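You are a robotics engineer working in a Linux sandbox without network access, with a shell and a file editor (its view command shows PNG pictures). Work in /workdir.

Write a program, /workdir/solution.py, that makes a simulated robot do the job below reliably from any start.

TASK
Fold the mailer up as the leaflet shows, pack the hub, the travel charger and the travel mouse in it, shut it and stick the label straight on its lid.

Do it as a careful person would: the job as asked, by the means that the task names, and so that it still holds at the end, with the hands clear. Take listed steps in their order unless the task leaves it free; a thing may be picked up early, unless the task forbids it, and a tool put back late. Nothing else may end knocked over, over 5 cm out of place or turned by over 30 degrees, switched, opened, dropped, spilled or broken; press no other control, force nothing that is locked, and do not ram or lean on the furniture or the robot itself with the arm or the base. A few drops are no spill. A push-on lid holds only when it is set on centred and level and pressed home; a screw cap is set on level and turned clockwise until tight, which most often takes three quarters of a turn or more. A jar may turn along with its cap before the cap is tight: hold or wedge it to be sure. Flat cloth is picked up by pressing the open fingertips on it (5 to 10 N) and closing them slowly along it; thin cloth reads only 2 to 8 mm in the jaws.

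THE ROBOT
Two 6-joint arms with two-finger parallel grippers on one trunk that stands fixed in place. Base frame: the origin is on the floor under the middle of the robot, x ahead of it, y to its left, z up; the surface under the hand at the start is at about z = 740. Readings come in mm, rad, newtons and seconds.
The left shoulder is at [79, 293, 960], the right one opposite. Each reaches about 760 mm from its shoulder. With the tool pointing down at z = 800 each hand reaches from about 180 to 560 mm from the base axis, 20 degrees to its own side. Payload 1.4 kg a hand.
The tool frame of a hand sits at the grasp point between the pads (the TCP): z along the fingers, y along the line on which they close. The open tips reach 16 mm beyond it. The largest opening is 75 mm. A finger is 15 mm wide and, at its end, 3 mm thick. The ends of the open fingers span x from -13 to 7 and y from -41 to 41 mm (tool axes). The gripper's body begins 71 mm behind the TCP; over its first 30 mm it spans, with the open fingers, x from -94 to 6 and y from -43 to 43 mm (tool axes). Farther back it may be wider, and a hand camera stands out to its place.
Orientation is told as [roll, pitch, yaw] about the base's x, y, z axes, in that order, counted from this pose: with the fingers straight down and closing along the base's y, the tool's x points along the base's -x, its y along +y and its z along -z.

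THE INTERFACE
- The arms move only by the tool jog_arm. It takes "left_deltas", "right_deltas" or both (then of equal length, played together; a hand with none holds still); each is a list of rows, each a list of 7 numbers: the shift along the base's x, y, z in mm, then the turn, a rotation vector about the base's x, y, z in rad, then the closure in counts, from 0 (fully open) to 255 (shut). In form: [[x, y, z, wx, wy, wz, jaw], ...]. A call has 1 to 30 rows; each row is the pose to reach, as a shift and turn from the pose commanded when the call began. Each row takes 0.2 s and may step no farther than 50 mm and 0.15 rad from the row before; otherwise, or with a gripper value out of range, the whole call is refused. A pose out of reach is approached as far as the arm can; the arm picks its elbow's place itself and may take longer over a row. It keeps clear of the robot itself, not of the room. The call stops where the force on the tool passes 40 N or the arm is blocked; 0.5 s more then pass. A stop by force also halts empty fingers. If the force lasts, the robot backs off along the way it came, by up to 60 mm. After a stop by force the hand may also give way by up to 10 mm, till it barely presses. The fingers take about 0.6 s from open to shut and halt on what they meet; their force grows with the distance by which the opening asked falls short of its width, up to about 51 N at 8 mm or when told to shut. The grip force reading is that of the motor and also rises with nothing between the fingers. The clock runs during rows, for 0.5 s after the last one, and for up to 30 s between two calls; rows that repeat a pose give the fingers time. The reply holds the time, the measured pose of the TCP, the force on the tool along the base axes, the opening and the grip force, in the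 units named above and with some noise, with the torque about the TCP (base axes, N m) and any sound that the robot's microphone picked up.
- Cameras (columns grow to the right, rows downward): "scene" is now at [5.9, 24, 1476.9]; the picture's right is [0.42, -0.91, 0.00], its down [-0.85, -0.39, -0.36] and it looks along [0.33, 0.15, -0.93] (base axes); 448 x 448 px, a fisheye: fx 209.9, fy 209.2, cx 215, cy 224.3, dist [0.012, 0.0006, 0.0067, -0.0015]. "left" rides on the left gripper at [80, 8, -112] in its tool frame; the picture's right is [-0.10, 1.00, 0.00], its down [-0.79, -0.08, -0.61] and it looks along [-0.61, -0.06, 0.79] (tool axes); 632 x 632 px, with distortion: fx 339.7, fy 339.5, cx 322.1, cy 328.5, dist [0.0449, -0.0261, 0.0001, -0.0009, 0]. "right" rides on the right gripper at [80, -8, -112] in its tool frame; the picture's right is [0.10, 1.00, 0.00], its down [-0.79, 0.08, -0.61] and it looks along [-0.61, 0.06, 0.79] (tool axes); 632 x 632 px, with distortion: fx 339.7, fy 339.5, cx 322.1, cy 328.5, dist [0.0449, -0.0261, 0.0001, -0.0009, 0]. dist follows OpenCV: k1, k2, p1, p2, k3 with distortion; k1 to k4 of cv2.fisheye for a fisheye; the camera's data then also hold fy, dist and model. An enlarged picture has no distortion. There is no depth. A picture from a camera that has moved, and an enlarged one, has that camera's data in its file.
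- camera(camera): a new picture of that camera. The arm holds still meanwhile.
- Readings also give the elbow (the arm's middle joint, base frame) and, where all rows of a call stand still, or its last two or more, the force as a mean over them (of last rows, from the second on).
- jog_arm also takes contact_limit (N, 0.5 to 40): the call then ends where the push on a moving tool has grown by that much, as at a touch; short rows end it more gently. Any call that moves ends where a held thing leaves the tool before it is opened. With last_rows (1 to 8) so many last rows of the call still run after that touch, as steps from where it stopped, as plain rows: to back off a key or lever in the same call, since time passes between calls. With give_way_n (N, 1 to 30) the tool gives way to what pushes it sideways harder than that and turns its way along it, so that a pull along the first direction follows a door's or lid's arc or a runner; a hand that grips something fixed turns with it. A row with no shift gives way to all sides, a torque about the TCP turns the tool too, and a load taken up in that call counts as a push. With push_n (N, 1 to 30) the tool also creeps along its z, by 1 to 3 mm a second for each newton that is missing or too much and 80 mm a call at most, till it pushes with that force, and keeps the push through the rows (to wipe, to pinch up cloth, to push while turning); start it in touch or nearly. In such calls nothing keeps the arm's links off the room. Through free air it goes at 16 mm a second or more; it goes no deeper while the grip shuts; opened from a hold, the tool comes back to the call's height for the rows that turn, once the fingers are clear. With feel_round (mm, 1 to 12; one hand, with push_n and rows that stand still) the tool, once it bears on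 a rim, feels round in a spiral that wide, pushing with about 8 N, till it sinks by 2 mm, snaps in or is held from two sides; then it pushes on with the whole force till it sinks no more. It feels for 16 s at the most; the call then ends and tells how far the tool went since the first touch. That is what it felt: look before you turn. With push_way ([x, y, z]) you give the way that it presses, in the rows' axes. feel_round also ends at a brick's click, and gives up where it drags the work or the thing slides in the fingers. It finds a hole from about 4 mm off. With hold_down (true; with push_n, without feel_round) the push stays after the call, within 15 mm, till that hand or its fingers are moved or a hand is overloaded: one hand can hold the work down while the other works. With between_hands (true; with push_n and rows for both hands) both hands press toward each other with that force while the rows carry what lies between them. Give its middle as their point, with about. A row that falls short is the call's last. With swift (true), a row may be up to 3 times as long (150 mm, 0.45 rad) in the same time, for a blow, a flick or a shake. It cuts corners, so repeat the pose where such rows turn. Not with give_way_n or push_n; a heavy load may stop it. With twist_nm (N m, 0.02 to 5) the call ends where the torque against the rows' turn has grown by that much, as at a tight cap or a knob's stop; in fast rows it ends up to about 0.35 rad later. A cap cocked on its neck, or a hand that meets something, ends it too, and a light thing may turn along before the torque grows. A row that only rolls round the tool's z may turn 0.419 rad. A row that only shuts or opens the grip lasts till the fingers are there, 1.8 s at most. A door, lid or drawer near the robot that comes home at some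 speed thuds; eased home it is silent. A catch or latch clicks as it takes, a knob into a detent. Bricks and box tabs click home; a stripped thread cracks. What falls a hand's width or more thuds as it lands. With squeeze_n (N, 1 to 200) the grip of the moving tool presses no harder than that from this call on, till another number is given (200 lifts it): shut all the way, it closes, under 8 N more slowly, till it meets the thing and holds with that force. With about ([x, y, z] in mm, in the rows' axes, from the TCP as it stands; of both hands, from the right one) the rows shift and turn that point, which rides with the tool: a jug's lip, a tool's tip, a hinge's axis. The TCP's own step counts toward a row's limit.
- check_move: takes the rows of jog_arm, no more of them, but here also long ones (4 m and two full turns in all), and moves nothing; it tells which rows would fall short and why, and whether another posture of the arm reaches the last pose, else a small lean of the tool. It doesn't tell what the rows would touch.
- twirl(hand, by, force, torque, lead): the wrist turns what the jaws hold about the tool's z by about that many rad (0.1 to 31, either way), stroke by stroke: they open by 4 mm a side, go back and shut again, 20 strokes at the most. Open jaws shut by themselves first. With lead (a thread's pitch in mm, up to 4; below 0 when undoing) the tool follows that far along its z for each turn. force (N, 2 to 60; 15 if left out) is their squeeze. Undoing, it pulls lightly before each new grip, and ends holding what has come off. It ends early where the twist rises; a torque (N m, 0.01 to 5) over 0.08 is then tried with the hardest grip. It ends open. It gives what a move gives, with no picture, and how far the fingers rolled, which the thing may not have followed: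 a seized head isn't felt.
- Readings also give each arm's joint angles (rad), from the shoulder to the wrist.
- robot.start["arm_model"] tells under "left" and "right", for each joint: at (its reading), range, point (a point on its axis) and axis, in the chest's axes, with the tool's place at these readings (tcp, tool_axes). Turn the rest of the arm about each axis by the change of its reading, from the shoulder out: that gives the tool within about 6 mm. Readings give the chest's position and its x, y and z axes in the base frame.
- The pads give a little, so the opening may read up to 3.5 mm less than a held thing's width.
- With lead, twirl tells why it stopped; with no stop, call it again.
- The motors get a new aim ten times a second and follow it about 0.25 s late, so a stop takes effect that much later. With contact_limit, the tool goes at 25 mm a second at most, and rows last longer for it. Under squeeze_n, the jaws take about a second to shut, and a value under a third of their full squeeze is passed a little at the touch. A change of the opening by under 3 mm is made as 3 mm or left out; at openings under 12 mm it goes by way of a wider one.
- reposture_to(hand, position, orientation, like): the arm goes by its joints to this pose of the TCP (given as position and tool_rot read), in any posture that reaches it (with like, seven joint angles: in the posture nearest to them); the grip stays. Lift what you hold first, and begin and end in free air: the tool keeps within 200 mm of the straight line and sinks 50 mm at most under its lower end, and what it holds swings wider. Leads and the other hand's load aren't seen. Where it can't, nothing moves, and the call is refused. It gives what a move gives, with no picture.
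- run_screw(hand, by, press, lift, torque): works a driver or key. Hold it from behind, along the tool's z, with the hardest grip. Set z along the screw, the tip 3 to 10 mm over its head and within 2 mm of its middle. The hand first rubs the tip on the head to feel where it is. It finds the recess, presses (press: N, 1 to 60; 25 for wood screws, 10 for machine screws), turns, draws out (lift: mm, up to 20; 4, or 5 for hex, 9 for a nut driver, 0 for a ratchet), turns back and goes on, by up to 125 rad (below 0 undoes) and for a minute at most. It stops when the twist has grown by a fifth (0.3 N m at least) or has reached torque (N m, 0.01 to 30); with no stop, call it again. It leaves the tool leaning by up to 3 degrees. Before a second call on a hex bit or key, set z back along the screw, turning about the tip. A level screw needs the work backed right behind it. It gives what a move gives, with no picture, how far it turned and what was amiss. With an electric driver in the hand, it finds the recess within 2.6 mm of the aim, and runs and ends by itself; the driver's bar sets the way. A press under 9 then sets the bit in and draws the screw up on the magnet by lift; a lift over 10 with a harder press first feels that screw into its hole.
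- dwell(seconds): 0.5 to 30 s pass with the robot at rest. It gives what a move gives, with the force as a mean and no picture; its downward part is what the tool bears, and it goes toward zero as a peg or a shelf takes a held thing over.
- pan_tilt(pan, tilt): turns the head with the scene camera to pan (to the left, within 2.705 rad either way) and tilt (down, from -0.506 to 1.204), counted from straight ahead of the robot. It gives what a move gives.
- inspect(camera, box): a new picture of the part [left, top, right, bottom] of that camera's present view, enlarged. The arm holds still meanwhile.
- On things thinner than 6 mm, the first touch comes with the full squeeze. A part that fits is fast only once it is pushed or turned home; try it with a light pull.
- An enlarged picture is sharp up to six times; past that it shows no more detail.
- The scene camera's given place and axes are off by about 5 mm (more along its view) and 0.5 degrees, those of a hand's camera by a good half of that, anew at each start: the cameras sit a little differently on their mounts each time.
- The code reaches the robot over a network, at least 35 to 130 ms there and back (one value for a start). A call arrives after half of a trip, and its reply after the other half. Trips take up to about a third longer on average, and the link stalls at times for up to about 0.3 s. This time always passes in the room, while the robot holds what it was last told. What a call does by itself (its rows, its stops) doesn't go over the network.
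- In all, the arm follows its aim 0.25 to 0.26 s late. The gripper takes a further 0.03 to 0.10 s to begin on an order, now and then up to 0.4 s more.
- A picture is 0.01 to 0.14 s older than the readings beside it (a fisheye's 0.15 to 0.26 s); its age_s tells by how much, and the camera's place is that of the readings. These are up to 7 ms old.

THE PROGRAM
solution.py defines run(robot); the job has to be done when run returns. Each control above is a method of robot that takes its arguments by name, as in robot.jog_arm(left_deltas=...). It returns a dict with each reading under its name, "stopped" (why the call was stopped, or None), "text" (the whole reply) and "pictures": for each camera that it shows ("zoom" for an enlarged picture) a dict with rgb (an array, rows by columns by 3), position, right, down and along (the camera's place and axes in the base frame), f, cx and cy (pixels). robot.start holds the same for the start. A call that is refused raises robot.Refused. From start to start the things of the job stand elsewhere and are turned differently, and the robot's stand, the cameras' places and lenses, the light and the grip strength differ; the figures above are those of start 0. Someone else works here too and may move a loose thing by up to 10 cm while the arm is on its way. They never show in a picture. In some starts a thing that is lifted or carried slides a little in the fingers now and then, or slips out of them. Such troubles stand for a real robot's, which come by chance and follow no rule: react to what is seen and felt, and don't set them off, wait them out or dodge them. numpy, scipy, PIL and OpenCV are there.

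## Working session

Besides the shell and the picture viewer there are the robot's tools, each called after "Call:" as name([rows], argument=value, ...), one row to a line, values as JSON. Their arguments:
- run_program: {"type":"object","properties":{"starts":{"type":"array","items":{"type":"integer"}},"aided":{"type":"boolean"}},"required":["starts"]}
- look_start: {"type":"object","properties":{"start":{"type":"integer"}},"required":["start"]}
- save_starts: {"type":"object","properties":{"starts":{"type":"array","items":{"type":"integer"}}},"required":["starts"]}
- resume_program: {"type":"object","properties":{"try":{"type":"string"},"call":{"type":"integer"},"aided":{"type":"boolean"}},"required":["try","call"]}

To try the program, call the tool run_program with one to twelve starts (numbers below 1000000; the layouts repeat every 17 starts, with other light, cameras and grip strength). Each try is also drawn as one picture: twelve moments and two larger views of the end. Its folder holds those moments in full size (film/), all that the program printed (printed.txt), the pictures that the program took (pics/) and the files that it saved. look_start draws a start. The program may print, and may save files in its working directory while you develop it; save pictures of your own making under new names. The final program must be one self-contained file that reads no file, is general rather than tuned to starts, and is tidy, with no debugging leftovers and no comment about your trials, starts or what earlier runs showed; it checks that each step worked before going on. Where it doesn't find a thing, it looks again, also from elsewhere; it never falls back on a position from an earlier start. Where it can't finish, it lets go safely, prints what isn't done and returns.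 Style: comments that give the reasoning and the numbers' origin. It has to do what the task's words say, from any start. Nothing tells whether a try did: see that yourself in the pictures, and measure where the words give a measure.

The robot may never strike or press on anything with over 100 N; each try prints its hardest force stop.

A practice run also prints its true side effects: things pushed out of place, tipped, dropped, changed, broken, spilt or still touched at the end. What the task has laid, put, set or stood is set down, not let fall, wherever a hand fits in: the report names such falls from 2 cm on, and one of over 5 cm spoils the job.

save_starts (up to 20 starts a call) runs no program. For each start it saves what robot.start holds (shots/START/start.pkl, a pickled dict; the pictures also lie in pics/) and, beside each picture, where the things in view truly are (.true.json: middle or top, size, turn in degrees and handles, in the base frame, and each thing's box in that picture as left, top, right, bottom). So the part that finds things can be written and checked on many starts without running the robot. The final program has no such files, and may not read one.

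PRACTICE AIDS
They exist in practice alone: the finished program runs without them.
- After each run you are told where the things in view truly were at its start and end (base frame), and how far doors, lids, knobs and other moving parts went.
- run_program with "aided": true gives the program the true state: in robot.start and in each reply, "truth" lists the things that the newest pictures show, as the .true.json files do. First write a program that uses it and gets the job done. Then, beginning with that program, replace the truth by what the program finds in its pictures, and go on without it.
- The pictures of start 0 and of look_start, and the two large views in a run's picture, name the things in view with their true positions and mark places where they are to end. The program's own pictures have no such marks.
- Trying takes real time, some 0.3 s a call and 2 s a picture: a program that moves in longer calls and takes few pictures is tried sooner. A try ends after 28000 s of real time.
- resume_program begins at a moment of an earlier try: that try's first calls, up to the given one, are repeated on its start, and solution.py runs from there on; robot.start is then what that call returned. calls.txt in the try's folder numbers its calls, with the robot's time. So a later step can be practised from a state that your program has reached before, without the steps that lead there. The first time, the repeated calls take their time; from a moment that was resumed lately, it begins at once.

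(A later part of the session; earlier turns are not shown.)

```bash
cd /workdir && cat src/f_fold.py && cat solution.py && cat dev/stub.py
```

```text
# ---------------------------------------------------------------- the tray
# A crease takes about 2 N at a panel's edge. Held bent for some seconds, it springs back to 0.6 of
# that bend; so each wall and flap is bent to about 140 degrees in order to stand by itself.
# Places are in the mailer's frame and follow from its measures. The hands' yaws and leans are those
# at which their bodies and cameras clear the panels, the table and each other.

FORWARD = PANELS["front"][2]        # from the lid toward the front wall
WORK_Y = 40.0                       # where a hand works on the front wall: near the holder's line, or the blank turns


def folded(panel, point, folds, flat="floor"):
    """Where the folds put a point of the flat blank while one panel stays on the table."""
    frames = panel_frames(np.eye(4), folds)
    return carry(invert(frames[flat]) @ frames[panel], point)


def hook(edge, way, tilt, depth, lean, opening):
    """The step that puts the outer fingertip a depth past the edge of a panel which stands at a tilt."""
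    slant = min(lean, 90 - tilt)        # the pad bears on the edge, or the tip on the face
    return edge - depth * (way * sin(slant) + UP * cos(slant)), lean, opening


def across(way, tilt, force):
    """A force square to a tilted panel, folding it further."""
    return force * (UP * cos(tilt) - way * sin(tilt))


def rolled(side):
    """The folds of a finished side wall."""
    return {("outer", side): 90, ("rim", side): 80, ("inner", side): 100,
            ("front ear", side): 90, ("back ear", side): 90}


def sprung(side):
    """The folds of a side wall that was let go before it had latched."""
    return {**rolled(side), ("outer", side): 70, ("rim", side): 60, ("inner", side): 60}


def under_tuck(side, back, lid, inboard=20.0):
    """The step that has a hand's shut fingers under the tuck flap, from its side."""
    # While the flap is low it rides on the fingers' slanting edge, well above their ends.
    below = np.interp(back + lid, [0, 60, 90, 110], [25, 17, 8, 3])
    return (folded("tuck", [242, side * (TUCK_Y - inboard), -below], {"back": back, "lid": lid}),
            mirrored(side, np.interp(back, [50, 110], [-10, 60]), np.interp(back, [80, 140], [50, 30]),
                     np.interp(back, [20, 70], [68, 90])))


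class Folder(Packer):
    """Steps 1 to 5 of the leaflet. One hand works while the other holds the mailer."""

    def lead(self, arm, way, axes, steps, speed=70.0, push=(0, 0, 0)):
        """Lead the fingertip that is outermost along a way through steps (place, lean against the way, opening)."""
        pad = np.array([0, np.sign(axes[:, 1] @ way) / 2, 0])
        poses = [self.spot(place, about(np.cross(UP, way), lean) @ axes, gap * pad) for place, lean, gap in steps]
        return self.move(arm, poses, speed, self.in_room(push), [step[2] for step in steps])

    def stroke(self, arm, steps, speed=100.0, push=(0, 0, 0)):
        """Lead the shut fingers' ends through steps (place, axes)."""
        return self.move(arm, [self.spot(*step) for step in steps], speed, self.in_room(push), 0)

    def has_card(self, arm):
        return 1.2 < arm.gap < 4.5      # the pads give, so card reads 2.1 to 2.7

    def let_go(self, arm, opening=30, away=(0, 0, 55)):
        """Stop pushing, open the jaws, draw the hand away and bring it beside the mailer."""
        here = arm.tip
        self.move(arm, [here] * 3 + [pose(self.in_room(away)) @ here], 120, opening=[arm.opening] + [opening] * 3)
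        self.move(arm, [self.beside(arm)], 200)

    # ------------------------------------------------------------ front and back walls

    def lever(self, arm):
        """How far beyond the table's edge the robot's plate lets a fingertip press on the blank, and that pose."""
        # Over an edge that lies right under the plate, the hand reaches in flatter.
        lean, toward = (np.interp(self.edge, [160, 195], ends) for ends in ((48, 38), (168, 145)))
        axes = mirrored(arm.side, 85, lean, toward)
        joints = arm.posture(pose([self.edge + 20, self.place[1], TABLE_Z], axes))
        for beyond in range(30, 3, -1):
            target = pose([self.edge - beyond, self.place[1] + arm.side * 60, TABLE_Z + CARD], axes)
            joints = arm.solve(target, arm.goal if joints is None else joints)[0]
            if off_plate(arm.asked(joints, np.zeros(3)), 0) > 3:
                break
        return beyond, target

    def prise(self, side):
        """No finger gets under flat card. So tip the blank over the table's edge, put one under its
        raised end, and bend the back crease with that."""
        arm, holder, outward = self.arms[side], self.arms[-side], np.interp(self.place[0], [250, 330], [5, 17])
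        axes = mirrored(side, -outward, 52, 90 - outward)

        def under(back, lid=0.0, inboard=25.0):
            # The jaws stay open: on the lower finger's pad the card doesn't slide off sideways.
            place = folded("tuck", [234, side * (TUCK_Y - inboard), -22], {"back": back, "lid": lid})
            return self.spot(place, axes, (0, side * FULL_OPENING / 2, 0))
        # A tilt of one in four is enough; at one in two the blank slides. A short lever is pressed
        # harder, and the blank then comes to rest against the underside of the hand.
        beyond, lever = self.lever(holder)
        lever = pose(-beyond / 4 * UP) @ lever
        self.stand_by(holder, arm)
        self.hop({holder: (pose([40, 0, 28]) @ lever, 0)}, 45)
        self.move(holder, [pose([5, 0, 6 + beyond / 4]) @ lever], 60)
        self.move(holder, [lever] * 2, 30, [(0, 0, 0), -np.interp(beyond, [8, 25], [18, 1.5]) * UP])
        trace(self, "tipped", holder)
        self.move(arm, [pose(80 * UP) @ under(15, 0, -45), under(15, 0, -20), under(15)], 150, opening=FULL_OPENING)
        trace(self, "under", arm)
        self.move(holder, [lever, pose([10, 0, 15]) @ lever, pose([45, 0, 45]) @ lever], 50)
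        toward = np.interp(self.edge, [150, 250], [125, 95])
        self.hold(holder, (22, -side * 40), mirrored(-side, 90, 30, toward), 14, 45)
        self.move(arm, [under(30, 3), under(44, 8)], 120)
        self.rest(2)
        trace(self, "prised", arm)
        self.folds = {"floor": 0, "back": 18, "lid": 6}
        self.survey("back")
        bent, self.folds = self.folds["back"] > 14, {"floor": 4, "back": 14}
        self.move(arm, [under(28, 2), under(12), under(12, 0, -40)], 120)
        self.unhold(holder)
        self.expect(bent, "the back crease didn't bend")

    def crease_front(self, arm):
        """With the back wall held down the floor stands off the table, and a finger gets under the front wall."""
        axes, down = mirrored(arm.side, 90), hand(0, 22, 0)[:, 2]

        def at(reach, back, front, depth=0.0):
            return folded("front", [-FLOOR_X - reach, arm.side * WORK_Y, depth], {"back": back, "front": front}, "back")
        steps = [(at(WALL + 8, 0, 0) + 70 * UP, 10, 70), (at(WALL + 7, 0, 0) + 5 * UP, 22, 70)]
        self.lead(arm, FORWARD, axes, steps, 120)
        trace(self, "under", arm)
        # Floor and wall rise as one, till they are steep enough for the hand to grip the wall.
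        steps = [(at(WALL - max(0, 6 - back / 7), back, 0) + depth * down, 22, opening)
                 for back, depth, opening in [(6, 12, 60), (20, 15, 50), (35, 16, 40), (50, 18, 30), (66, 19, 20)]]
        self.lead(arm, FORWARD, axes, steps, 90)
        self.lead(arm, FORWARD, axes, [(at(38, 66, 0, CARD / 2), 24, 0)] * 3)
        trace(self, "gripped", arm)
        self.expect(self.has_card(arm), "the front wall isn't in the jaws")
        # The wall stays steep in the jaws while the floor goes back down, so the crease between them bends.
        steps = [(at(38, back, tilt - back, CARD / 2), 90 - tilt, 0)
                 for back, tilt in [(50, 72), (33, 82), (16, 95), (0, 110)]]
        self.lead(arm, FORWARD, axes, steps, 70, np.outer([1, 2, 3, 4], -UP))
        self.folds = {**self.folds, "front": 80}
        # The wrist turns no farther, so the outer finger alone pushes on.
        steps = [(at(reach, 0, front), lean, opening) for reach, front, lean, opening in [
            (39, 110, -20, 10), (41, 112, -18, 24), (43, 122, -12, 24), (43, 132, -10, 24), (43, 142, -10, 24)]]
        self.lead(arm, FORWARD, axes, steps, 40, [(3, 0, -3), (5, 0, -2.5), (5, 0, -3), (4.5, 0, -4), (4.5, 0, -8)])
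        # It must rest at 85 degrees or more, or its ears keep the side walls from latching. Beyond 136 degrees
        # they bear on the flat side walls, which takes this much force, counted from where the finger truly is.
        for push in [(7, 0, -14), (10, 0, -20), (11, 0, -23)]:
            self.move(arm, [pose(-self.lag(arm) * UP) @ arm.aim], 40, self.in_room(push))
            trace(self, "over", arm)
        self.rest(9)
        self.lead(arm, FORWARD, axes, [(at(42, 5, 110), 5, 40), (at(35, 10, 60), 18, 75)])
        trace(self, "free", arm)

    def hold_side(self, arm):
        """Hold the blank down by the end of a side wall, out of the way of the back wall's ear."""
        self.hold(arm, (10, arm.side * 198), mirrored(arm.side, 45, 34, 90), height=30)

    def raise_lid(self, arm):
        """Bend the back crease further by lifting the floor, then put the floor down: the lid now hangs in the air."""
        holder, axes, y = self.arms[-arm.side], mirrored(arm.side, 90), arm.side * WORK_Y

        def floor(back, depth, lean):
            return hook(folded("floor", [-FLOOR_X, y, 0], {"back": back}, "back"), FORWARD, back, depth, lean, 75)

        def wall(back, front, depth=CARD / 2):
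            return folded("front", [-FLOOR_X - 35, y, depth], {"back": back, "front": front}, "back")
        steps = [((-72, y, 90), 10, 75), ((-72, y, 50), 18, 75), ((-68.5, y, 4), 20, 75)]
        self.lead(arm, FORWARD, axes, steps, 110)
        angles = (10, 25, 40, 55, 68)
        self.lead(arm, FORWARD, axes, [floor(back, 14, 20) for back in angles], 100,
                  [across(FORWARD, back, 1.5) for back in angles])
        self.rest(4)
        trace(self, "cranked", arm)
        self.lead(arm, FORWARD, axes, [floor(30, 10, 15), (wall(30, 75, -25), -12, 60)], 100)
        self.lead(arm, FORWARD, axes, [(wall(30, 74), -14, 0)] * 3)
        trace(self, "gripped", arm)
        self.expect(self.has_card(arm), "the front wall isn't in the jaws")
        aside = self.spot([60, holder.side * 190, 90], mirrored(holder.side, 60, 25, 90))
        self.move(holder, [holder.tip, pose(25 * UP) @ holder.tip, aside], 150)
        self.lead(arm, FORWARD, axes, [(wall(15, 80), -5, 0), (wall(0, 85), 5, 0)], 40, [(0, 0, 0), -3 * UP])
        self.folds = {"front": 85, "back": 22}
        self.hold_side(holder)
        self.lead(arm, FORWARD, axes, [(wall(0, 85, -15), 5, 30), (wall(0, 85, -15) + 60 * UP, 5, 30)], 120)
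        trace(self, "lid up", arm)

    def crease_back(self, arm):
        """Sweep the lid's end up and over. The back crease has the longest lever, so it is the one that gives."""
        def steps(*angles):
            return [under_tuck(arm.side, *pair) for pair in angles]
        beside, axes = under_tuck(arm.side, 14, 0, -22)
        self.stroke(arm, [((0, arm.side * 150, 150), mirrored(arm.side, 20, 30, 70)),
                          (beside + [-10, arm.side * 25, 80], axes), (beside, axes), *steps((14, 0))], 170)
        self.stroke(arm, steps((30, 3), (45, 8), (60, 12), (75, 15), (90, 16)), 150)
        self.stroke(arm, steps((107, 17), (124, 18), (139, 18)), 130, across(-FORWARD, 140, 1.2))
        self.rest(8)
        trace(self, "back over", arm)
        self.folds = {"front": 85, "back": 82, "lid": 6}
        self.stroke(arm, steps((120, 14), (100, 9), (80, 3), (68, 0), (68, 0, -50)), 170)

    def raise_walls(self, side):
        """Step 2 of the leaflet, or what is left of it, with the hand of one side at work."""
        arm, holder = self.arms[side], self.arms[-side]
        self.stand_by(holder, arm)
        if "floor" in self.folds or not self.folds:     # the blank still rests on its lid
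            self.hold(holder, (95, -side * 42), mirrored(-side, 60, 48, 110), height=50)
            if "front" not in self.folds:
                self.crease_front(arm)
            self.raise_lid(arm)
        else:
            self.hold_side(holder)
        self.crease_back(arm)
        self.unhold(holder)
        self.stand_by(arm, holder)
        self.survey("lid")
        self.expect(self.folds["lid"] > -15, "the back wall doesn't stand")

    # ------------------------------------------------------------ holding the mailer by a wall

    def take_along(self, arm, grip, goal):
        """Slide the mailer to a place by the wall that a hand grips, and press it on the table there."""
        for last in (False, False, True):
            self.move(arm, [grip], 80, -10 * UP)        # the table's friction then holds against 5 N
            self.survey("lid")
            start, held, way = self.place, invert(self.box) @ grip, shift(self.place, goal)
            if last or np.all(abs(way) < [6, 6, 3]):
                break
            self.place = start + way
            if way[1] * arm.side < -10:                 # the other hand makes room for the wing that comes toward it
                self.stand_by(self.arms[-arm.side])
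            self.move(arm, [on_table(*(start + share * way)) @ held for share in np.linspace(0, 1, 5)], 80)
            grip = arm.aim
        self.expect(np.linalg.norm(self.lag(arm)[:2]) < 11, "something holds the mailer back")

    def back_grip(self, side, angle):
        return self.spot(folded("back", [FLOOR_X + 41, side * 78, CARD / 2], {"back": angle}),
                         about([0, 1, 0], 90 - angle) @ mirrored(side, -90, 46, 90))

    def grip_back(self, arm, goal):
        """Take the back wall from the hand's own end, past its ear and the lid's wing, and bring it to a place."""
        target = self.back_grip(arm.side, 81)
        near = pose(self.in_room([5, 0, 0])) @ target
        beside = pose(self.in_room([0, arm.side * 100, 20])) @ near
        self.move(arm, [pose(40 * UP) @ beside, beside, near], 170, opening=66)
        self.settle(arm)
        self.move(arm, [target] * 4, 80, opening=[36, 0, 0, 0])
        self.expect(self.has_card(arm), "the back wall isn't in the jaws")
        self.take_along(arm, self.back_grip(arm.side, 87), goal)
        trace(self, "back gripped", arm)

    def grip_front(self, arm, goal):
        """Take the front wall from above, near the hand's own end, and bring it to a place."""
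        target = self.spot([-FLOOR_X, arm.side * 60, 43], mirrored(arm.side, 90, 52, 90))
        self.hop({arm: (pose(35 * UP) @ target, 36)}, 90)
        self.move(arm, [target] * 4, 80, opening=[36, 0, 0, 0])
        self.expect(self.has_card(arm), "the front wall isn't in the jaws")
        self.take_along(arm, target, goal)
        trace(self, "front gripped", arm)

    # ------------------------------------------------------------ ears and side walls

    def fold_ear(self, arm, wall):
        """Step 3 of the leaflet: sweep an ear into the tray with the shut fingers."""
        side, sign = arm.side, PANELS[wall][2][0]
        ear, axes = (wall + " ear", side), mirrored(side, -70, 33, 60)
        if ear in self.folds:
            return

        def step(angle, reach=40.0):
            return folded(ear, [sign * (FLOOR_X + 20), side * (EAR_Y + reach), -4], {wall: 86, ear: angle}), axes
        first = step(-35, 45)[0]        # bending the wall has pushed its ears backward
        outside = first + [0, side * 35, 0]
        self.stroke(arm, [(outside + 70 * UP, axes), (outside + 5 * UP, axes), (first, axes)], 170)
        angles = np.array([0, 30, 60, 90, 115, 142])
        pushes = 1.8 * np.c_[-sign * cos(angles), -side * sin(angles), 0 * angles]
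        self.stroke(arm, [step(angle) for angle in angles], 70, pushes)
        self.rest(6)
        trace(self, "ear over", arm)
        through = np.linalg.norm(self.lag(arm)) < 12        # the crease alone holds the finger back by 7 mm at most
        self.stroke(arm, [step(100), step(55), (step(55)[0] + [0, side * 30, 70], axes)], 150)
        self.expect(through, f"a {wall} ear doesn't fold in")
        self.folds = {**self.folds, ear: 82}

    def right_front(self, arm):
        """Folding an ear leaves the front wall leaning out: push it upright again."""
        side, axes = arm.side, mirrored(arm.side, 0, 25, 60)
        steps = [((-88, side * 70, 100), axes), ((-88, side * 70, 45), axes), ((-59, side * 70, 45), axes)]
        self.stroke(arm, steps[:1], 150)
        self.stroke(arm, steps[1:], 70, [(0, 0, 0), (2, 0, 0)])
        self.rest(3)
        trace(self, "righted", arm)
        self.stroke(arm, steps[1::-1], 100)

    def raise_side(self, arm, lifted):
        """Step 4: the holder goes to a lifted pose, so that the shut fingers get under the side wall, and raise it."""
        side, holder = arm.side, self.arms[-arm.side]
        out, held, axes = PANELS["outer", side][2], holder.aim, hand(0, 20)
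        # Each of the two creases nearer to the finger gives by 7 degrees, on top of any bend that it has.
        give = 7 + max(0, self.folds.get(("rim", side), 0) + self.folds.get(("inner", side), 0)) / 2

        def at(y, z):
            return (-12, side * y, z), -44, 0

        def behind(outer):
            # The finger draws a little toward the wall's end; friction the other way would buckle it.
            folds = {("outer", side): outer, ("rim", side): give, ("inner", side): give}
            return folded(("inner", side), [-12, side * (200 + outer / 25), -3], folds), -44, 0
        self.lead(arm, -out, axes, [at(246, 100), at(246, 20)], 170)
        self.settle(arm)
        self.move(holder, [pose(lifted[:3, 3], about(self.box[:3, 0], side * 5) @ lifted[:3, :3])], 60)
        trace(self, "lifted")
        self.lead(arm, -out, axes, [at(240, 5), at(210, 6), behind(13)], 80)
        self.folds = {**self.folds, **sprung(side)}
        self.move(holder, [held, held], 60, [(0, 0, 0), -10 * UP])
        self.lead(arm, -out, axes, [behind(outer) for outer in (30, 47, 64, 80)], 100)
        trace(self, "raised")

    def lies_flat(self, side):
        return self.folds.get(("outer", side), 0) < 22

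    def stands(self, side):
        """Whether a side wall was last seen upright by itself; one that hasn't latched springs back to 70 degrees."""
        return self.folds.get(("outer", side), 0) > 86

    def roll_side(self, arm, raised):
        """Step 5: roll the inner leaf over the ears with the upper finger, while the lower one backs the outer wall."""
        side, axes = arm.side, hand(0, 25)
        out = PANELS["outer", side][2]

        def face(tilt):
            # The fingertip keeps 20 mm from the leaf's end, or it may slip past it; at last it needs the longer lever.
            folds = {("outer", side): 90, ("rim", side): tilt / 2 - 45, ("inner", side): tilt / 2 - 45}
            x, y = (np.interp(tilt, [180, 238], ends) for ends in ((-14, -8), (202, 207)))
            return folded(("inner", side), [x, side * y, -1], folds)
        # For each tilt of the leaf, the lean and the opening that keep the lower finger on the outer wall.
        steps = [(120, 44, 36), (140, 43, 54), (160, 40, 55), (185, 30, 51), (210, 14, 46), (228, 0, 39),
                 (238, -12, 38)]
        if not raised:      # a wall that has sprung open again is scooped up from outside, however far it was rolled
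            steps, way = steps[2:], [(246, 100, 0), (246, 22, 0), (190, 48, 10), (135, 73, 54)]
            self.lead(arm, -out, axes, [((-14, side * y, z), -43, opening) for y, z, opening in way], 130)
            self.folds = {**self.folds, **sprung(side)}
        self.lead(arm, -out, axes, [(face(tilt), -lean, opening) for tilt, lean, opening in steps], 80,
                  [across(out, tilt, 2.5) * [1, tilt < 180, 1] for tilt, _, _ in steps])
        trace(self, "roll", arm)

    def latch_side(self, arm, stood):
        """Squeeze the double wall shut and press it down, ever harder, till both its tabs click into the floor.

        If it already stood by itself, they may be in and stay silent."""
        side, axes = arm.side, hand(0, 25)
        out = PANELS["outer", side][2]

        def squeeze(y, z, lean, tight):
            # The inner fingertip is at y and z. The outer pad is that much within the wall's outer upper edge.
            return (-8, side * y, z), lean, (FLOOR_Y + CARD / 2 - y) * cos(lean) + (WALL + 1 - z) * sin(lean) - tight
        # The hand leans so that its inner tip is ahead at the leaf's foot, where the tabs are.
        heard = self.lead(arm, -out, axes, [squeeze(75, 25, 24, 0)], 70)
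        heard += self.lead(arm, -out, axes, [squeeze(85, 31, 22, 1), squeeze(93, 34, 18, 1)], 25)
        for tight, force in ((4, 7), (6, 10), (9, 14)):
            heard += self.lead(arm, -out, axes, [squeeze(96, 34, 18, tight)] * 3, 25)
            trace(self, "squeezed", arm)
            self.expect(arm.gap < 25, "the inner leaf isn't rolled in")     # the double wall reads 16 at most
            heard += self.lead(arm, -out, axes, [squeeze(96, 28, 35, tight)] * 2, 40, -force * UP)
            trace(self, "down", arm)
            if heard.count("click") >= 2:
                break
            heard += self.lead(arm, -out, axes, [squeeze(93, 28, 35, -3)] * 2 + [squeeze(93, 34, 18, -2)], 60)
        self.lead(arm, -out, axes, [squeeze(84, 31, 30, -8)] * 2 + [((-8, side * 80, 70), 10, 45)], 100)
        trace(self, "pressed", arm)
        self.expect(stood or heard.count("click") >= 2, "the side wall's tabs didn't click")
        self.let_go(arm, 45)

    def first_side(self, side, goal):
        """The lid's weight still pulls the back wall over, so it is that wall which the other hand holds upright."""
        arm, holder, flat, stood = self.arms[side], self.arms[-side], self.lies_flat(side), self.stands(side)
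        self.grip_back(holder, goal)
        self.fold_ear(arm, "front")
        self.fold_ear(arm, "back")
        self.right_front(arm)
        if flat:
            self.raise_side(arm, pose(self.in_room([0, -side * 9, 18])) @ self.back_grip(-side, 72))
        self.roll_side(arm, flat)
        self.latch_side(arm, stood)
        self.let_go(holder, 60, (5, -side * 100, 40))
        self.folds = {**self.folds, "front": 88, "back": 87, **rolled(side)}
        self.survey("lid")

    def second_side(self, side, goal):
        """The first side keeps both walls upright now. The holder leaves before the wrists would meet."""
        arm, holder, flat, stood = self.arms[side], self.arms[-side], self.lies_flat(side), self.stands(side)
        self.grip_front(holder, goal)
        self.fold_ear(arm, "front")
        self.fold_ear(arm, "back")
        if flat:
            self.raise_side(arm, pose(21 * UP) @ holder.aim)
        self.roll_side(arm, flat)
        self.let_go(holder)
        self.latch_side(arm, stood)
        self.folds = {**self.folds, "front": 90, "back": 89, **rolled(side)}
        self.survey("lid")
import sys;sys.path.insert(0,'/workdir/dev')
from aid import *
TRIES[0]=1
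class J(Job):
    def lead(self,arm,way,axes,steps,speed=70.,push=(0,0,0)):
        if steps[0][1]==-44 and len(steps)>2 and steps[0][2]==0:
            snap(self,"r",hands=(RIGHT,));fine(self)
            for s in ([steps] if len(steps)==3 else [[s] for s in steps]):
                super().lead(arm,way,axes,s,speed,push);snap(self,'r',hands=(RIGHT,));fine(self);log('tip',(invert(self.box)@arm.tip)[:3,3])
            return ''
        return super().lead(arm,way,axes,steps,speed,push)
@safe
def run(robot):
    if robot.start['t']<520: return go(robot,upto=5,cls=J)
    j,_=begin(robot,J);j.place=np.array([376,-61.5,-10.6]);j.folds={**j.folds,**sprung(LEFT)}
    for a in j.arms.values(): a.goal=a.joints.copy();a.opening=a.gap;j.anchor(a)
    j.withdraw();j.locate();fine(j);j.second_side(LEFT,j.stations.second_side)
import sys;sys.path.insert(0,'/workdir/dev')
from aid import *
TRIES[0]=3
@safe
def run(robot): go(robot,snap={'tipped'})
```

```bash
cd /workdir && cat dev/harness.py && cat dev/aid.py | head -60 && cat src/i_job.py && cat dev/logs.sh && diff old/src_ctx17/f_fold.py src/f_fold.py
```

```text
"""dev only: loads src/*.py, adds checkpoints + logging"""
import glob,os,pickle,time,sys
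for f in sorted(glob.glob('/workdir/src/*.py')): exec(compile(open(f).read(),f,'exec'))
np.set_printoptions(precision=1,suppress=True,linewidth=200)
SH={'front wall':'F','back wall':'B','lid':'lid','tuck flap':'tuck','left front ear':'LFe','right front ear':'RFe','left back ear':'LBe','right back ear':'RBe','left outer wall':'Lo','left wall top':'Lt','left inner wall':'Li','right outer wall':'Ro','right wall top':'Rt','right inner wall':'Ri','left lid wing':'Lw','right lid wing':'Rw'}
def log(*a):
    with open('log.txt','a') as f: print(*a,file=f)
class Counted:
    def __init__(s,r,n): s._r=r;s.n=n;s.Refused=r.Refused;s.start=r.start;s.truth=r.start.get('truth');s.t=r.start.get('t');s.calls=[]
    def __getattr__(s,k):
        def f(**kw):
            r=getattr(s._r,k)(**kw);s.n+=1;s.truth=r.get('truth',s.truth);s.t=r.get('t',s.t)
            for l in r['text'].split('\n'):
                if k=='check_move': continue
                if 'of reach' in l or 'so far' not in l and ('sound' in l or 'heard' in l or 'stop' in l or 'short' in l): log('   #',s.n,l)
            return r
        return f
def truth(job):
    o=[]
    for t in job.robot.truth or []:
        n=t['name']
        if n=='mailer': o.insert(0,'box %d,%d,%d'%tuple(t['centre'])+f" h{wrap(t['yaw']+90):.0f}"+(f" TILT {t['tilt']}" if t['tilt'] else ''))
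        elif 'now' in t and n[7:] in SH and abs(t['now'])>.9: o.append(f"{SH[n[7:]]}={t['now']:.0f}")
    if not any(x.startswith('B=') for x in o):
        for t in job.robot.truth or []:
            if t['name'].endswith('back ear') and job.place is not None:
                a=np.array(t['axis'])*(1 if 'left' in t['name'] else -1)@job.box[:3,:3];o.append(f'B~{np.degrees(np.arctan2(a[2],a[0])):.0f}');break
    if not any(x.startswith('F=') for x in o):
        for t in job.robot.truth or []:
            if t['name'].endswith('front ear') and job.place is not None:
                a=np.array(t['axis'])*(1 if 'left' in t['name'] else -1)@job.box[:3,:3];o.append(f'F~{np.degrees(np.arctan2(-a[2],a[0])):.0f}');break
    return ' '.join(o[:1]+sorted(o[1:]))
def state(job,tag,*arms):
    o=f'[{job.robot.n}] {tag}: '+truth(job)
    for a in arms:
        B=invert(job.box)
        o+=f' | {a.name[0]} off {(B@a.tip)[:3,3]-(B@a.aim)[:3,3]} F {a.force.round().astype(int)} g{a.gap}'
    log(o)
def snap(job,tag,w=230,c=(20,0,20),hands=()):
    p=job.look(carry(job.box,np.array(c)+[[0,w,0],[0,-w,0]]));keep(job,p,tag);tr=list(job.robot.truth or [])
    for s in hands:
        keep(job,job.look_from(job.arms[s]),tag+'_'+job.arms[s].name[0]);tr+=[t for t in job.robot.truth or [] if t['name'] not in [x['name'] for x in tr]]
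    job.robot.truth=tr
    state(job,tag);return p
def keep(job,p,tag):
    os.makedirs('snaps',exist_ok=True);n=f'snaps/{job.robot.n:04d}_{tag}'
    cv2.imwrite(n+'.png',p.rgb[...,::-1])
    pickle.dump(dict(data={k:v for k,v in p.data.items() if k!='rgb'},frame=p.frame,truth=job.robot.truth,place=job.place,folds=dict(getattr(job,'folds',{})),arms={s:dict(joints=a.joints,slack=a.slack,errors=a.errors,gap=a.gap,goal=a.goal) for s,a in job.arms.items()}),open(n+'.pkl','wb'))
def ck(job,tag):
    job.rest();r=job.robot;job.robot=None;C=job.__class__;job.__class__=Job
    os.makedirs('/workdir/ck',exist_ok=True)
    key='%s_%s_%s'%(job.reply['t'],job.reply['left_position'],job.reply['right_position'])
    pickle.dump((job,r.n),open(f'/workdir/ck/{os.path.basename(os.getcwd())}_{r.n}_t{job.reply["t"]}.pkl','wb'));job.robot=r;job.__class__=C
    log('CHECKPOINT',tag,os.path.basename(os.getcwd()),r.n)
JOB=[]
def begin(robot,cls):
    r=begin_(robot,cls);JOB[:]=[r[0]];return r
def begin_(robot,cls):
    if robot.start.get('t',1)==0: return cls(Counted(robot,0)),True
    st=os.path.basename(os.getcwd()).split('_')[1]
    c=sorted(glob.glob(f'/workdir/ck/*_{st}_*.pkl'),key=lambda f:(abs(float(f.split('_t')[-1][:-4])-robot.start['t']),-os.path.getmtime(f)))
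    job,n=pickle.load(open(c[0],'rb'));job.__class__=cls;job.robot=Counted(robot,n);log('RESUMED',c[0],robot.start['t']);job.note(robot.start)
    for a in job.arms.values(): a.give=.35;a.low[2]=STRETCHED
    if type(getattr(job,'stations',None)) is tuple: job.stations=Stations(*job.stations)
    return job,False

def tipzoom(job,a,tag,pt=(0,0,0),w=50):
    p=Picture(job.robot.start['pictures'][a.name]) if a.name in job.robot.start.get('pictures',{}) else Picture(pickle.load(open('/workdir/shots/0/start.pkl','rb'))['pictures'][a.name])
    u,v=p.pixels(pt,a.camera_seat())
    keep(job,Picture(job.robot.inspect(camera=a.name,box=[int(u-w),int(v-w),int(u+w),int(v+w)])['pictures']['zoom'],a.tip@a.camera_seat()),tag)

def ang(job,name):
    for t in job.robot.truth or []:
        if t['name']=='mailer '+name: return t['now']
    return float('nan')
def tplace(job):
    for t in job.robot.truth or []:
        if t['name']=='mailer': return np.array([*t['centre'][:2],wrap(t['yaw']+90)])+getattr(job,'off',np.array([4,-5.4,-.4]))

def safe(f):
    def run(robot):
        try: f(robot)
        except Exception as e:
            import traceback
            log('EXC',repr(e),[(os.path.basename(x.filename)[:3],x.lineno) for x in traceback.extract_tb(e.__traceback__)][1:])
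            if JOB: snap(JOB[0],'exc',hands=SIDES);state(JOB[0],'exc',*JOB[0].arms.values());log([(invert(JOB[0].box)@a.tip)[:3,3] for a in JOB[0].arms.values()])
    return run

def zoomat(job,a,tag,pt,w=50):
    """zoom of a hand camera at a point of the mailer's frame"""
    p=Picture(pickle.load(open('/workdir/shots/1/start.pkl','rb'))['pictures'][a.name],a.tip@a.camera_seat())
    u,v=np.clip(p.pixels(carry(job.box,pt)),w,632-w)
    keep(job,Picture(job.robot.inspect(camera=a.name,box=[int(u-w),int(v-w),int(u+w),int(v+w)])['pictures']['zoom'],p.frame),tag)
def fine(job,side='left'):
    a=[ang(job,side+n) for n in(' outer wall',' wall top',' inner wall')];c=np.cumsum(a)
    log('   fine',a,'tab y %.1f z %.1f'%(FLOOR_Y+[57,7,58]@cos(c),1.4+[57,7,58]@sin(c)))
def thing(job,name):
    for t in job.robot.truth or []:
        if t['name']==name: return np.array([*t['centre'][:2],t['yaw']])+getattr(job,'off',np.array([4,-5.4,-.4]))
def tlog(job,*names):
    log('   ',*[f"{t['name']} {t['centre']} yaw {t['yaw']} tilt {t['tilt']} z{t['foot_top_z']};" for t in job.robot.truth or [] if t['name'] in names])

SNAP=set();TRIES=[2]
def fmt(a):
    if isinstance(a,(float,np.floating)): return f'{a:.2f}'
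    if isinstance(a,(tuple,list)): return '('+','.join(map(fmt,a))+')'
    return str(a)
def pn(n): return n if isinstance(n,str) else ('L' if n[1]>0 else 'R')+n[0]
def mine(job,t):
    """a true place in the program's frame"""
    M=getattr(job,'M',np.eye(4));p=carry(M,t['centre'])
    return np.r_[p[:2],t['yaw']+bearing(M[:3,0])+(t['name']!='hub')*90]
def align(job):
    m=[t for t in job.robot.truth or [] if t['name']=='mailer']
    if m: job.M=job.box@invert(on_table(*m[0]['centre'][:2],m[0]['yaw']+90))
def err(job,name,place):
    for t in job.robot.truth or []:
        if t['name']==name and place is not None:
            e=place-mine(job,t);e[2]=wrap(e[2],180);return f'err{e}'
    return 'err?'
def trace(job,tag,*args):
    if "play" in job.__dict__: return
    arms=[a for a in args if isinstance(a,Arm)];pics=[a for a in args if isinstance(a,Picture)];rest=[a for a in args if not isinstance(a,(Arm,Picture))]
    for p in pics: keep(job,p,tag.replace(' ','_'))
    n=job.robot.n
    if tag=='gauged': return align(job)
    if tag=='seek': return log(f'[{n}] seek',args[0],fmt(args[1]),err(job,args[0],args[1][1]))
    if tag=='sight': return log(f'[{n}] sight',*map(fmt,rest),err(job,rest[0],None if rest[2] is None else job.things[rest[0]]+rest[2]))
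    if tag=='survey': return log(f'[{n}] survey',job.place,err(job,'mailer',job.place),fmt(rest[1]),*[f'{pn(k)}:{job.folds[k]:.0f}' for k in rest[0]],'|',truth(job))
    if tag in('label','slip'):
        T={t['name']:t for t in job.robot.truth or []};e=''
        if 'label' in T and 'mailer' in T: m,l=T['mailer'],T['label'];e=f"true {about(UP,-m['yaw']-90)@(np.array(l['centre'])-m['centre'])} {wrap(l['yaw']-m['yaw'])}"
        return log(f'[{n}] label',*map(fmt,rest),e)
    if tag in('lag','dragged','note'): return log(f'[{n}]',tag,*map(fmt,rest))
    if tag in SNAP or tag=='trouble' or '*' in SNAP:
        tr=[]
        for nm,p in [('',job.look(carry(job.box,np.array([20,0,20])+[[0,260,0],[0,-260,0]])))]:
            keep(job,p,tag.replace(' ','_'));tr=list(job.robot.truth or [])
        for a in arms:
            keep(job,job.look_from(a),tag.replace(' ','_')+'_'+a.name[0]);tr+=[t for t in job.robot.truth or [] if t['name'] not in [x['name'] for x in tr]]
        job.robot.truth=tr
    state(job,' '.join([tag]+list(map(fmt,rest))),*arms)
def go(robot,upto=99,snap=(),cls=None):
    SNAP.clear();SNAP.update(snap)
    j,fresh=begin(robot,cls or Job)
    for i,(n,f) in enumerate(j.steps()):
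        if getattr(j,'stage',0)<=i<=upto:
            log(f'--- {i} {n} [{j.robot.n}] t={j.robot.t}');(j.insist(f,TRIES[0]) if i>0 else f());j.stage=i+1;ck(j,n)
    return j
from harness import *
import harness
# ---------------------------------------------------------------- the job

# Where the mailer lies for each part of the work.
Stations = namedtuple("Stations", "opening walls first_side second_side rest")


class Job(Labeller):
    """The steps in their order."""

    def __init__(self, robot):
        super().__init__(robot)
        self.stations = None
        self.prise_side = None          # the hand that opens the blank
        self.wall_side = None           # the hand that raises the front and back walls
        self.first = None               # the side wall that is folded first

    def look_round(self):
        self.gauge()
        trace(self, "gauged")
        self.measure_edge()
        self.chart()

    def plan(self):
        """Choose a place for each step, and the hands that work in it. Returns the points that the hands pass."""
        # Each step is planned with the grip by which the mailer is then taken to the next one's place.
        def walls(side, first):
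            return lambda job: (job.raise_walls(side), job.grip_back(job.arms[-first], job.place))

        def first_side(first):
            return lambda job: (job.first_side(first, job.place), job.grip_front(job.arms[first], job.place))

        def second_side(job):
            job.second_side(-self.first, job.place)
            job.grip_front(job.arms[RIGHT], job.place)

        def lid(job):
            job.fold_flaps(job.place)
            job.tuck_in()
        brink = np.array([(max(self.edge + FLOOR_X - OVERHANG, NEAREST), y, 0) for y in range(-150, 131, 10)])
        ways = {side: self.station(lambda job: job.prise(side), OUTLINE, self.place, brink) for side in (RIGHT, LEFT)}
        # Under the plate, each mm more of lever that a hand can get counts much.
        self.prise_side = min(ways, key=lambda side: ways[side].cost - 40 * self.lever(self.arms[-side])[0])
        choices = [ways[self.prise_side]]
        ways = {(side, first): self.station(walls(side, first), OUTLINE, choices[0].place)
                for side in SIDES for first in SIDES}
        sides = {first: min((RIGHT, LEFT), key=lambda side: ways[side, first].cost) for first in SIDES}
        then = {first: self.station(first_side(first), WALLS_SHAPE, ways[sides[first], first].place) for first in SIDES}
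        self.first = min(SIDES, key=lambda first: ways[sides[first], first].cost + then[first].cost)
        self.wall_side = sides[self.first]
        choices += [ways[self.wall_side, self.first], then[self.first]]
        for step in (second_side, lid):
            choices.append(self.station(step, BOX_SHAPE, choices[-1].place))
        trace(self, "note", self.wall_side, self.first, *((np.round(c.cost), c.place) for c in choices))
        self.expect(all(choice.cost < np.inf for choice in choices), "there is no room to fold the mailer")
        self.stations = Stations(*(choice.place for choice in choices))
        return np.vstack([choice.points for choice in choices])

    def make_room(self):
        """Put aside the goods that lie where the hands or the mailer will pass."""
        points, needed = self.plan(), np.zeros_like(patch(OUTLINE))
        needed[cells(points[points[:, 2] < TABLE_Z + GOODS_HEIGHT + 15])] = 1
        flat = [self.place, *self.route(self.place, self.stations.opening), self.stations.walls]
        for way, shape in ((flat, OUTLINE), (self.stations[1:], WALLS_SHAPE)):
            for start, goal in zip(way, way[1:]):
                for place in np.linspace(start, start + shift(start, goal), 8):
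                    needed |= patch(placed(place, shape))
        for name in GOODS[::-1]:
            self.set_aside(name, cv2.dilate(needed, disc(16)))
        self.park(*self.arms.values())
        self.find_blank()

    def open_blank(self):
        """Give the back crease a first bend, so that pressing on one half of the blank lifts the other."""
        self.slide(self.stations.opening, [6, 12, 3])
        self.prise(self.prise_side)
        self.park(*self.arms.values())
        self.locate()

    def stand_walls(self):
        if "front" not in self.folds:
            self.slide(self.stations.walls, [8, 10, 3])
        self.raise_walls(self.wall_side)

    def bring_to_rest(self):
        """Move the tray to where it is packed and shut, while it is still light."""
        if np.any(abs(shift(self.place, self.stations.rest)) > [12, 20, 5]):
            self.grip_front(self.arms[RIGHT], self.stations.rest)
            self.let_go(self.arms[RIGHT])

    def steps(self):
        return [
            ("finding the things", self.look_round),
            ("making room", self.make_room),
            ("opening the blank", self.open_blank),
            ("the front and back walls", self.stand_walls),
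            ("the first side wall", lambda: self.first_side(self.first, self.stations.first_side)),
            ("the second side wall", lambda: self.second_side(-self.first, self.stations.second_side)),
            ("moving the tray", self.bring_to_rest),
            *((f"packing the {name}", lambda name=name: self.pack(name)) for name in GOODS),
            ("the lid's flaps", lambda: self.fold_flaps(self.stations.rest)),
            ("shutting the lid", lambda: self.shut(self.stations.rest)),
            ("the label", self.stick_label)]


def run(robot):
    job = Job(robot)
    steps = job.steps()
    for done, (_, step) in enumerate(steps):
        try:
            job.insist(step)
        except (Stuck, robot.Refused) as trouble:
            with suppress(Stuck, robot.Refused):
                job.withdraw()
            print(f"Stopped, as {trouble}. Not done: {', '.join(name for name, _ in steps[done:])}.")
            return
    print("The mailer is folded, packed, shut and labelled.")
#!/bin/bash
# logs.sh RUN [grep pattern]
cd /workdir; for r in $(ls -dv runs/$1*); do echo "== $r"; cat $r/log.txt | grep -v CHECKPOINT | grep -E "${2:-.}" | if [ -n "$Q" ]; then sed -E 's/ ([LR][FB]e|[LR][iot])=[-0-9]+//g'; else cat; fi | tr -s ' ' | cut -c1-${W:-230} | tail -${T:-1000}; done; date
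146c146
<         for push in [(6, 0, -14), (8, 0, -21), (8, 0, -24)]:
---
>         for push in [(7, 0, -14), (10, 0, -20), (11, 0, -23)]:
263a264,265
>         if ear in self.folds:
>             return
277a280
>         self.folds = {**self.folds, ear: 82}
292a296,297
>         # Each of the two creases nearer to the finger gives by 7 degrees, on top of any bend that it has.
>         give = 7 + max(0, self.folds.get(("rim", side), 0) + self.folds.get(("inner", side), 0)) / 2
298c303
<             give = min(outer / 3, 10)   # of each of the two creases nearer to the finger
---
>             # The finger draws a little toward the wall's end; friction the other way would buckle it.
300,301c305
<             end = folded(("inner", side), [-12, side * SIDE_END, 0], folds)
<             return hook(end, out, outer + 2 * give, 20, 30, 0)[0] + 2 * out, -44, 0
---
>             return folded(("inner", side), [-12, side * (200 + outer / 25), -3], folds), -44, 0
306c310
<         self.lead(arm, -out, axes, [at(240, 5), at(212, 6), behind(20)], 80)
---
>         self.lead(arm, -out, axes, [at(240, 5), at(210, 6), behind(13)], 80)
309c313
<         self.lead(arm, -out, axes, [behind(outer) for outer in (35, 50, 65, 80)], 100)
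---
>         self.lead(arm, -out, axes, [behind(outer) for outer in (30, 47, 64, 80)], 100)
370a375,377
>         self.fold_ear(arm, "front")
>         self.fold_ear(arm, "back")
>         self.right_front(arm)
372,374d378
<             self.fold_ear(arm, "front")
<             self.fold_ear(arm, "back")
<             self.right_front(arm)
376,377d379
<         else:
<             self.right_front(arm)
387a390,391
>         self.fold_ear(arm, "front")
>         self.fold_ear(arm, "back")
389,391c393
<             self.fold_ear(arm, "front")
<             self.fold_ear(arm, "back")
<             self.raise_side(arm, pose(14 * UP) @ holder.aim)
---
>             self.raise_side(arm, pose(21 * UP) @ holder.aim)
```

```bash
cd /workdir && ls runs | tail -30; grep -n "ear over" runs/110_start*/log.txt | cut -c1-260
```

```text
107_start107
107_start108
107_start110
107_start114
107_start120
107_start121
107_start122
107_start124
107_start126
107_start129
107_start131
107_start133
108_start122
109_start122
110_start107
110_start114
110_start123
110_start125
110_start127
110_start128
110_start130
110_start132
110_start134
110_start135
110_start141
110_start148
111_start130
112_start130
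113_start130
114_start130
runs/110_start107/log.txt:53:[396] ear over: box 376,119,742 h0 B=87 F=84 Lw=-2 RBe=-1 RFe=144 | r off [-3.3  1.7 -1.2] F [-1 -2  1] g0.0
runs/110_start107/log.txt:54:[400] ear over: box 376,119,742 h0 B=87 F~84 Lw=-2 RBe=145 RFe=85 Rw=-2 | r off [2.3 0.9 0.5] F [-2 -2  1] g0.0
runs/110_start107/log.txt:70:[438] ear over: box 364,-7,742 h0 B~88 F=90 LFe=160 RBe=90 RFe=90 Ri=99 Ro=90 Rt=80 | l off [-1.5 -1.5  3.9] F [1 1 0] g0.0
runs/110_start107/log.txt:71:[442] ear over: box 364,-7,741 h0 B=89 F=90 LBe=144 LFe=94 Lw=-3 RFe=90 Ri=99 Ro=90 Rt=80 | l off [ 1.4 -1.7  4.3] F [-2  1  1] g0.0
runs/110_start114/log.txt:66:[416] ear over: box 344,-7,742 h-1 B=86 F=82 Lw=-2 RBe=-1 RFe=147 | r off [-3.5  2.2 -0.8] F [ 1 -1 -1] g0.0
runs/110_start114/log.txt:67:[420] ear over: box 344,-7,742 h0 B=87 F~81 Lw=-2 RBe=141 RFe=86 | r off [0.4 1.3 1.6] F [-2 -1  1] g0.0
runs/110_start114/log.txt:83:[457] ear over: box 362,-22,742 h-5 B~88 F=90 LFe=163 RBe=90 RFe=90 Ri=99 Ro=90 Rt=80 | l off [ 1.3 -1.9  0.9] F [2 2 1] g0.0
runs/110_start114/log.txt:84:[461] ear over: box 362,-22,742 h-5 B=89 F=90 LBe=142 LFe=96 Lw=-2 RFe=90 Ri=99 Ro=90 Rt=80 | l off [ 1.2 -1.3  2.6] F [-2  2  1] g0.0
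runs/110_start123/log.txt:41:[249] ear over: box 335,117,742 h9 B=87 F=83 Lw=-1 RBe=-1 RFe=146 | r off [-3.6 -0.1 -1.2] F [ 0 -1  1] g0.0
runs/110_start123/log.txt:42:[253] ear over: box 335,117,742 h9 B=87 F~82 Lw=-1 RBe=142 RFe=85 Rw=-1 | r off [ 2.2 -0.1  0.9] F [1 0 0] g0.0
runs/110_start123/log.txt:58:[288] ear over: box 352,-12,742 h0 B~88 F=90 LFe=150 RBe=90 RFe=90 Ri=99 Ro=90 Rt=80 | l off [ 1.2 -0.  -0.7] F [1 2 2] g0.0
runs/110_start123/log.txt:59:[292] ear over: box 353,-12,742 h0 B=88 F=90 LBe=144 LFe=88 Lw=-2 RFe=90 Ri=99 Ro=90 Rt=80 | l off [3.6 0.  0.8] F [-2  2  1] g0.0
runs/110_start125/log.txt:45:[272] ear over: box 365,-37,742 h-5 B=86 F=82 Lw=-2 RBe=-1 RFe=145 | r off [-4.1  0.6 -0.7] F [ 0 -1  1] g0.0
runs/110_start125/log.txt:46:[276] ear over: box 365,-37,742 h-5 B=87 F~82 Lw=-2 RBe=142 RFe=85 | r off [ 1.6 -0.2  1. ] F [-2 -1  1] g0.0
runs/110_start125/log.txt:62:[311] ear over: box 394,-34,742 h-24 B~88 F=90 LFe=158 RBe=90 RFe=90 Ri=99 Ro=90 Rt=80 | l off [ 2.1 -0.4 -1.1] F [4 1 1] g0.0
runs/110_start125/log.txt:63:[315] ear over: box 394,-34,742 h-25 B=89 F=90 LBe=145 LFe=93 Lw=-4 RFe=90 Ri=99 Ro=90 Rt=80 | l off [ 0.8 -1.6  0.9] F [-2  1  0] g0.0
runs/110_start127/log.txt:46:[382] ear over: box 390,10,742 h0 B=86 F=81 LBe=-1 LFe=148 Rw=-1 | l off [-3.4 -1.4 -1.3] F [ 0  1 -1] g0.0
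runs/110_start127/log.txt:47:[386] ear over: box 389,10,742 h0 B=87 F~81 LBe=144 LFe=87 Lw=-2 Rw=-1 | l off [ 2.1 -0.8  0.6] F [-2  2  1] g0.0
runs/110_start127/log.txt:62:[419] ear over: box 360,48,742 h10 B~88 F=90 LBe=90 LFe=90 Li=99 Lo=90 Lt=80 RFe=159 | r off [-0.7  2.1  2.6] F [ 3 -1  0] g0.0
runs/110_start127/log.txt:63:[423] ear over: box 360,49,742 h10 B=89 F=90 LFe=90 Li=99 Lo=90 Lt=80 RBe=144 RFe=93 Rw=-4 | r off [1.5 1.6 4.5] F [-2 -2  1] g0.0
runs/110_start128/log.txt:44:[288] ear over: box 352,-9,742 h0 B=86 F=80 Lw=-2 RBe=-1 RFe=146 | r off [-4.4  0.7 -1.7] F [ 1 -1  0] g0.0
runs/110_start128/log.txt:45:[292] ear over: box 352,-9,742 h0 B=86 F~80 Lw=-2 RBe=143 RFe=85 | r off [2.  0.5 2.3] F [-2 -1  1] g0.0
runs/110_start128/log.txt:77:[370] ear over: box 363,-43,742 h-5 B~88 F=90 LFe=155 RBe=90 RFe=90 Ri=100 Ro=90 Rt=79 | l off [-0.2  0.3  0.9] F [3 2 1] g0.0
runs/110_start128/log.txt:78:[374] ear over: box 363,-43,742 h-5 B=89 F=90 LBe=142 LFe=91 Lw=-2 RFe=90 Ri=100 Ro=90 Rt=79 | l off [0.  0.1 3.1] F [-2  2  1] g0.0
runs/110_start130/log.txt:54:[305] ear over: box 362,-15,742 h0 TILT 1 B=86 F=83 Lw=-2 RBe=-1 RFe=144 | r off [-4.8  1.2 -3.4] F [ 1 -1  0] g0.0
runs/110_start130/log.txt:55:[309] ear over: box 363,-15,742 h0 TILT 1 B=86 F~83 Lw=-2 RBe=144 RFe=85 | r off [ 1.8  2.  -0.2] F [-2 -1  1] g0.0
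runs/110_start130/log.txt:72:[351] ear over: box 384,-56,742 h-10 B~88 F=90 LFe=136 RBe=90 RFe=90 Ri=99 Ro=90 Rt=80 | l off [-0.5  6.5 -5. ] F [4 6 1] g0.0
runs/110_start130/log.txt:73:[355] ear over: box 385,-56,742 h-10 B=89 F=90 LBe=142 LFe=79 Lw=-2 RFe=90 Ri=99 Ro=90 Rt=80 | l off [-0.2  0.1  0.6] F [-2  2  1] g0.0
runs/110_start130/log.txt:89:[400] ear over: box 383,-53,742 h-9 B~89 F=90 LBe=83 LFe=146 Lo=5 Lt=25 RBe=90 RFe=90 Ri=99 Ro=90 Rt=80 | l off [ 1.7  2.  -0.8] F [1 3 1] g0.0
runs/110_start130/log.txt:90:[404] ear over: box 383,-53,742 h-9 B=89 F=90 LBe=144 LFe=86 Lo=5 Lw=-4 RFe=90 Ri=99 Ro=90 Rt=80 | l off [2.3 0.6 2. ] F [-3  2  1] g0.0
runs/110_start130/log.txt:106:[447] ear over: box 400,-66,742 h-16 B~89 F=89 LBe=86 LFe=133 Li=52 Lt=25 RFe=90 Ri=99 Ro=90 Rt=80 | l off [ 7.  17.5 -0.2] F [-6 19 26] g0.0
runs/110_start132/log.txt:46:[297] ear over: box 366,25,742 h1 B=87 F=83 LBe=-1 LFe=145 Rw=-2 | l off [-3.2 -1.2 -2.1] F [1 1 0] g0.0
runs/110_start132/log.txt:47:[301] ear over: box 366,25,742 h1 B=87 F~83 LBe=143 LFe=85 Rw=-2 | l off [ 2.9 -0.1  0.1] F [-2  1  1] g0.0
runs/110_start132/log.txt:63:[340] ear over: box 357,-6,742 h0 B~88 F=90 LBe=90 LFe=90 Li=99 Lo=90 Lt=80 RFe=160 | r off [ 1.2  0.5 -0.7] F [ 3 -2  1] g0.0
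runs/110_start132/log.txt:64:[344] ear over: box 357,-6,742 h0 B=89 F=90 LFe=90 Li=99 Lo=90 Lt=80 RBe=143 RFe=94 Rw=-3 | r off [0.6 0.4 0.6] F [-2 -2  1] g0.0
runs/110_start134/log.txt:55:[432] ear over: box 359,-14,742 h0 B=86 F=83 Lw=-2 RBe=-1 RFe=144 | r off [-3.9 -1.5 -3.2] F [ 1 -1  1] g0.0
runs/110_start134/log.txt:56:[436] ear over: box 359,-14,742 h0 B=87 F~83 Lw=-2 RBe=140 RFe=84 | r off [ 1.5 -2.   0.5] F [-1 -1  0] g0.0
runs/110_start134/log.txt:72:[475] ear over: box 360,-15,742 h-5 B~88 F=90 LFe=159 RBe=90 RFe=90 Ri=99 Ro=90 Rt=80 | l off [ 2.4 -2.2 -1.8] F [2 2 1] g0.0
runs/110_start134/log.txt:73:[479] ear over: box 361,-15,741 h-5 B=89 F=90 LBe=146 LFe=93 Lw=-4 RFe=90 Ri=99 Ro=90 Rt=80 | l off [ 2.9 -2.4 -1.1] F [-2  2  1] g0.0
runs/110_start135/log.txt:41:[230] ear over: box 355,-9,742 h-1 B=86 F=82 Lw=-2 RBe=-1 RFe=146 | r off [-4.   1.8 -2.2] F [ 2 -1 -1] g0.0
runs/110_start135/log.txt:42:[234] ear over: box 356,-9,742 h-1 B=87 F~82 Lw=-2 RBe=142 RFe=86 | r off [ 1.3  0.5 -0.1] F [-2 -1  1] g0.0
runs/110_start135/log.txt:58:[273] ear over: box 355,-4,742 h4 B~88 F=90 LFe=161 RBe=90 RFe=90 Ri=98 Ro=90 Rt=81 | l off [-1.8 -3.4  2.4] F [1 2 2] g0.0
runs/110_start135/log.txt:59:[277] ear over: box 356,-5,742 h4 B=89 F=90 LBe=145 LFe=95 Lw=-4 RFe=90 Ri=98 Ro=90 Rt=81 | l off [ 1.6 -2.3  3.4] F [-2  2  1] g0.0
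runs/110_start141/log.txt:58:[395] ear over: box 354,112,742 h5 B=87 F=83 Lw=-2 RBe=-1 RFe=145 | r off [-4.2  0.7 -0.5] F [ 0 -1  1] g0.0
runs/110_start141/log.txt:59:[399] ear over: box 354,112,742 h5 B=87 F~83 Lw=-2 RBe=144 RFe=85 | r off [ 2.4 -0.5  1.4] F [-2 -2  1] g0.0
runs/110_start141/log.txt:75:[438] ear over: box 353,-5,742 h0 B~88 F=90 LFe=155 RBe=90 RFe=90 Ri=99 Ro=90 Rt=80 | l off [0.7 0.3 1.4] F [3 2 0] g0.0
runs/110_start141/log.txt:76:[442] ear over: box 353,-5,742 h0 B=89 F=90 LBe=142 LFe=91 Lw=-2 RFe=90 Ri=99 Ro=90 Rt=80 | l off [ 2.  -1.   3.4] F [-2  1  1] g0.0
runs/110_start148/log.txt:54:[442] ear over: box 363,-11,742 h0 B=86 F=83 Lw=-2 RBe=-1 RFe=145 | r off [-3.5  0.8 -0.9] F [ 0 -1 -1] g0.0
runs/110_start148/log.txt:55:[446] ear over: box 363,-11,742 h0 B=86 F~83 Lw=-2 RBe=143 RFe=85 | r off [2.2 0.5 0.9] F [-2 -1  1] g0.0
runs/110_start148/log.txt:71:[484] ear over: box 373,-16,742 h-5 B~88 F=90 LFe=161 RBe=90 RFe=90 Ri=99 Ro=90 Rt=80 | l off [ 1.5 -0.7 -0.2] F [2 2 0] g0.0
runs/110_start148/log.txt:72:[488] ear over: box 373,-16,741 h-5 B=89 F=90 LBe=142 LFe=94 Lw=-2 RFe=90 Ri=99 Ro=90 Rt=80 | l off [1.3 0.3 0.7] F [-2  2  1] g0.0
```

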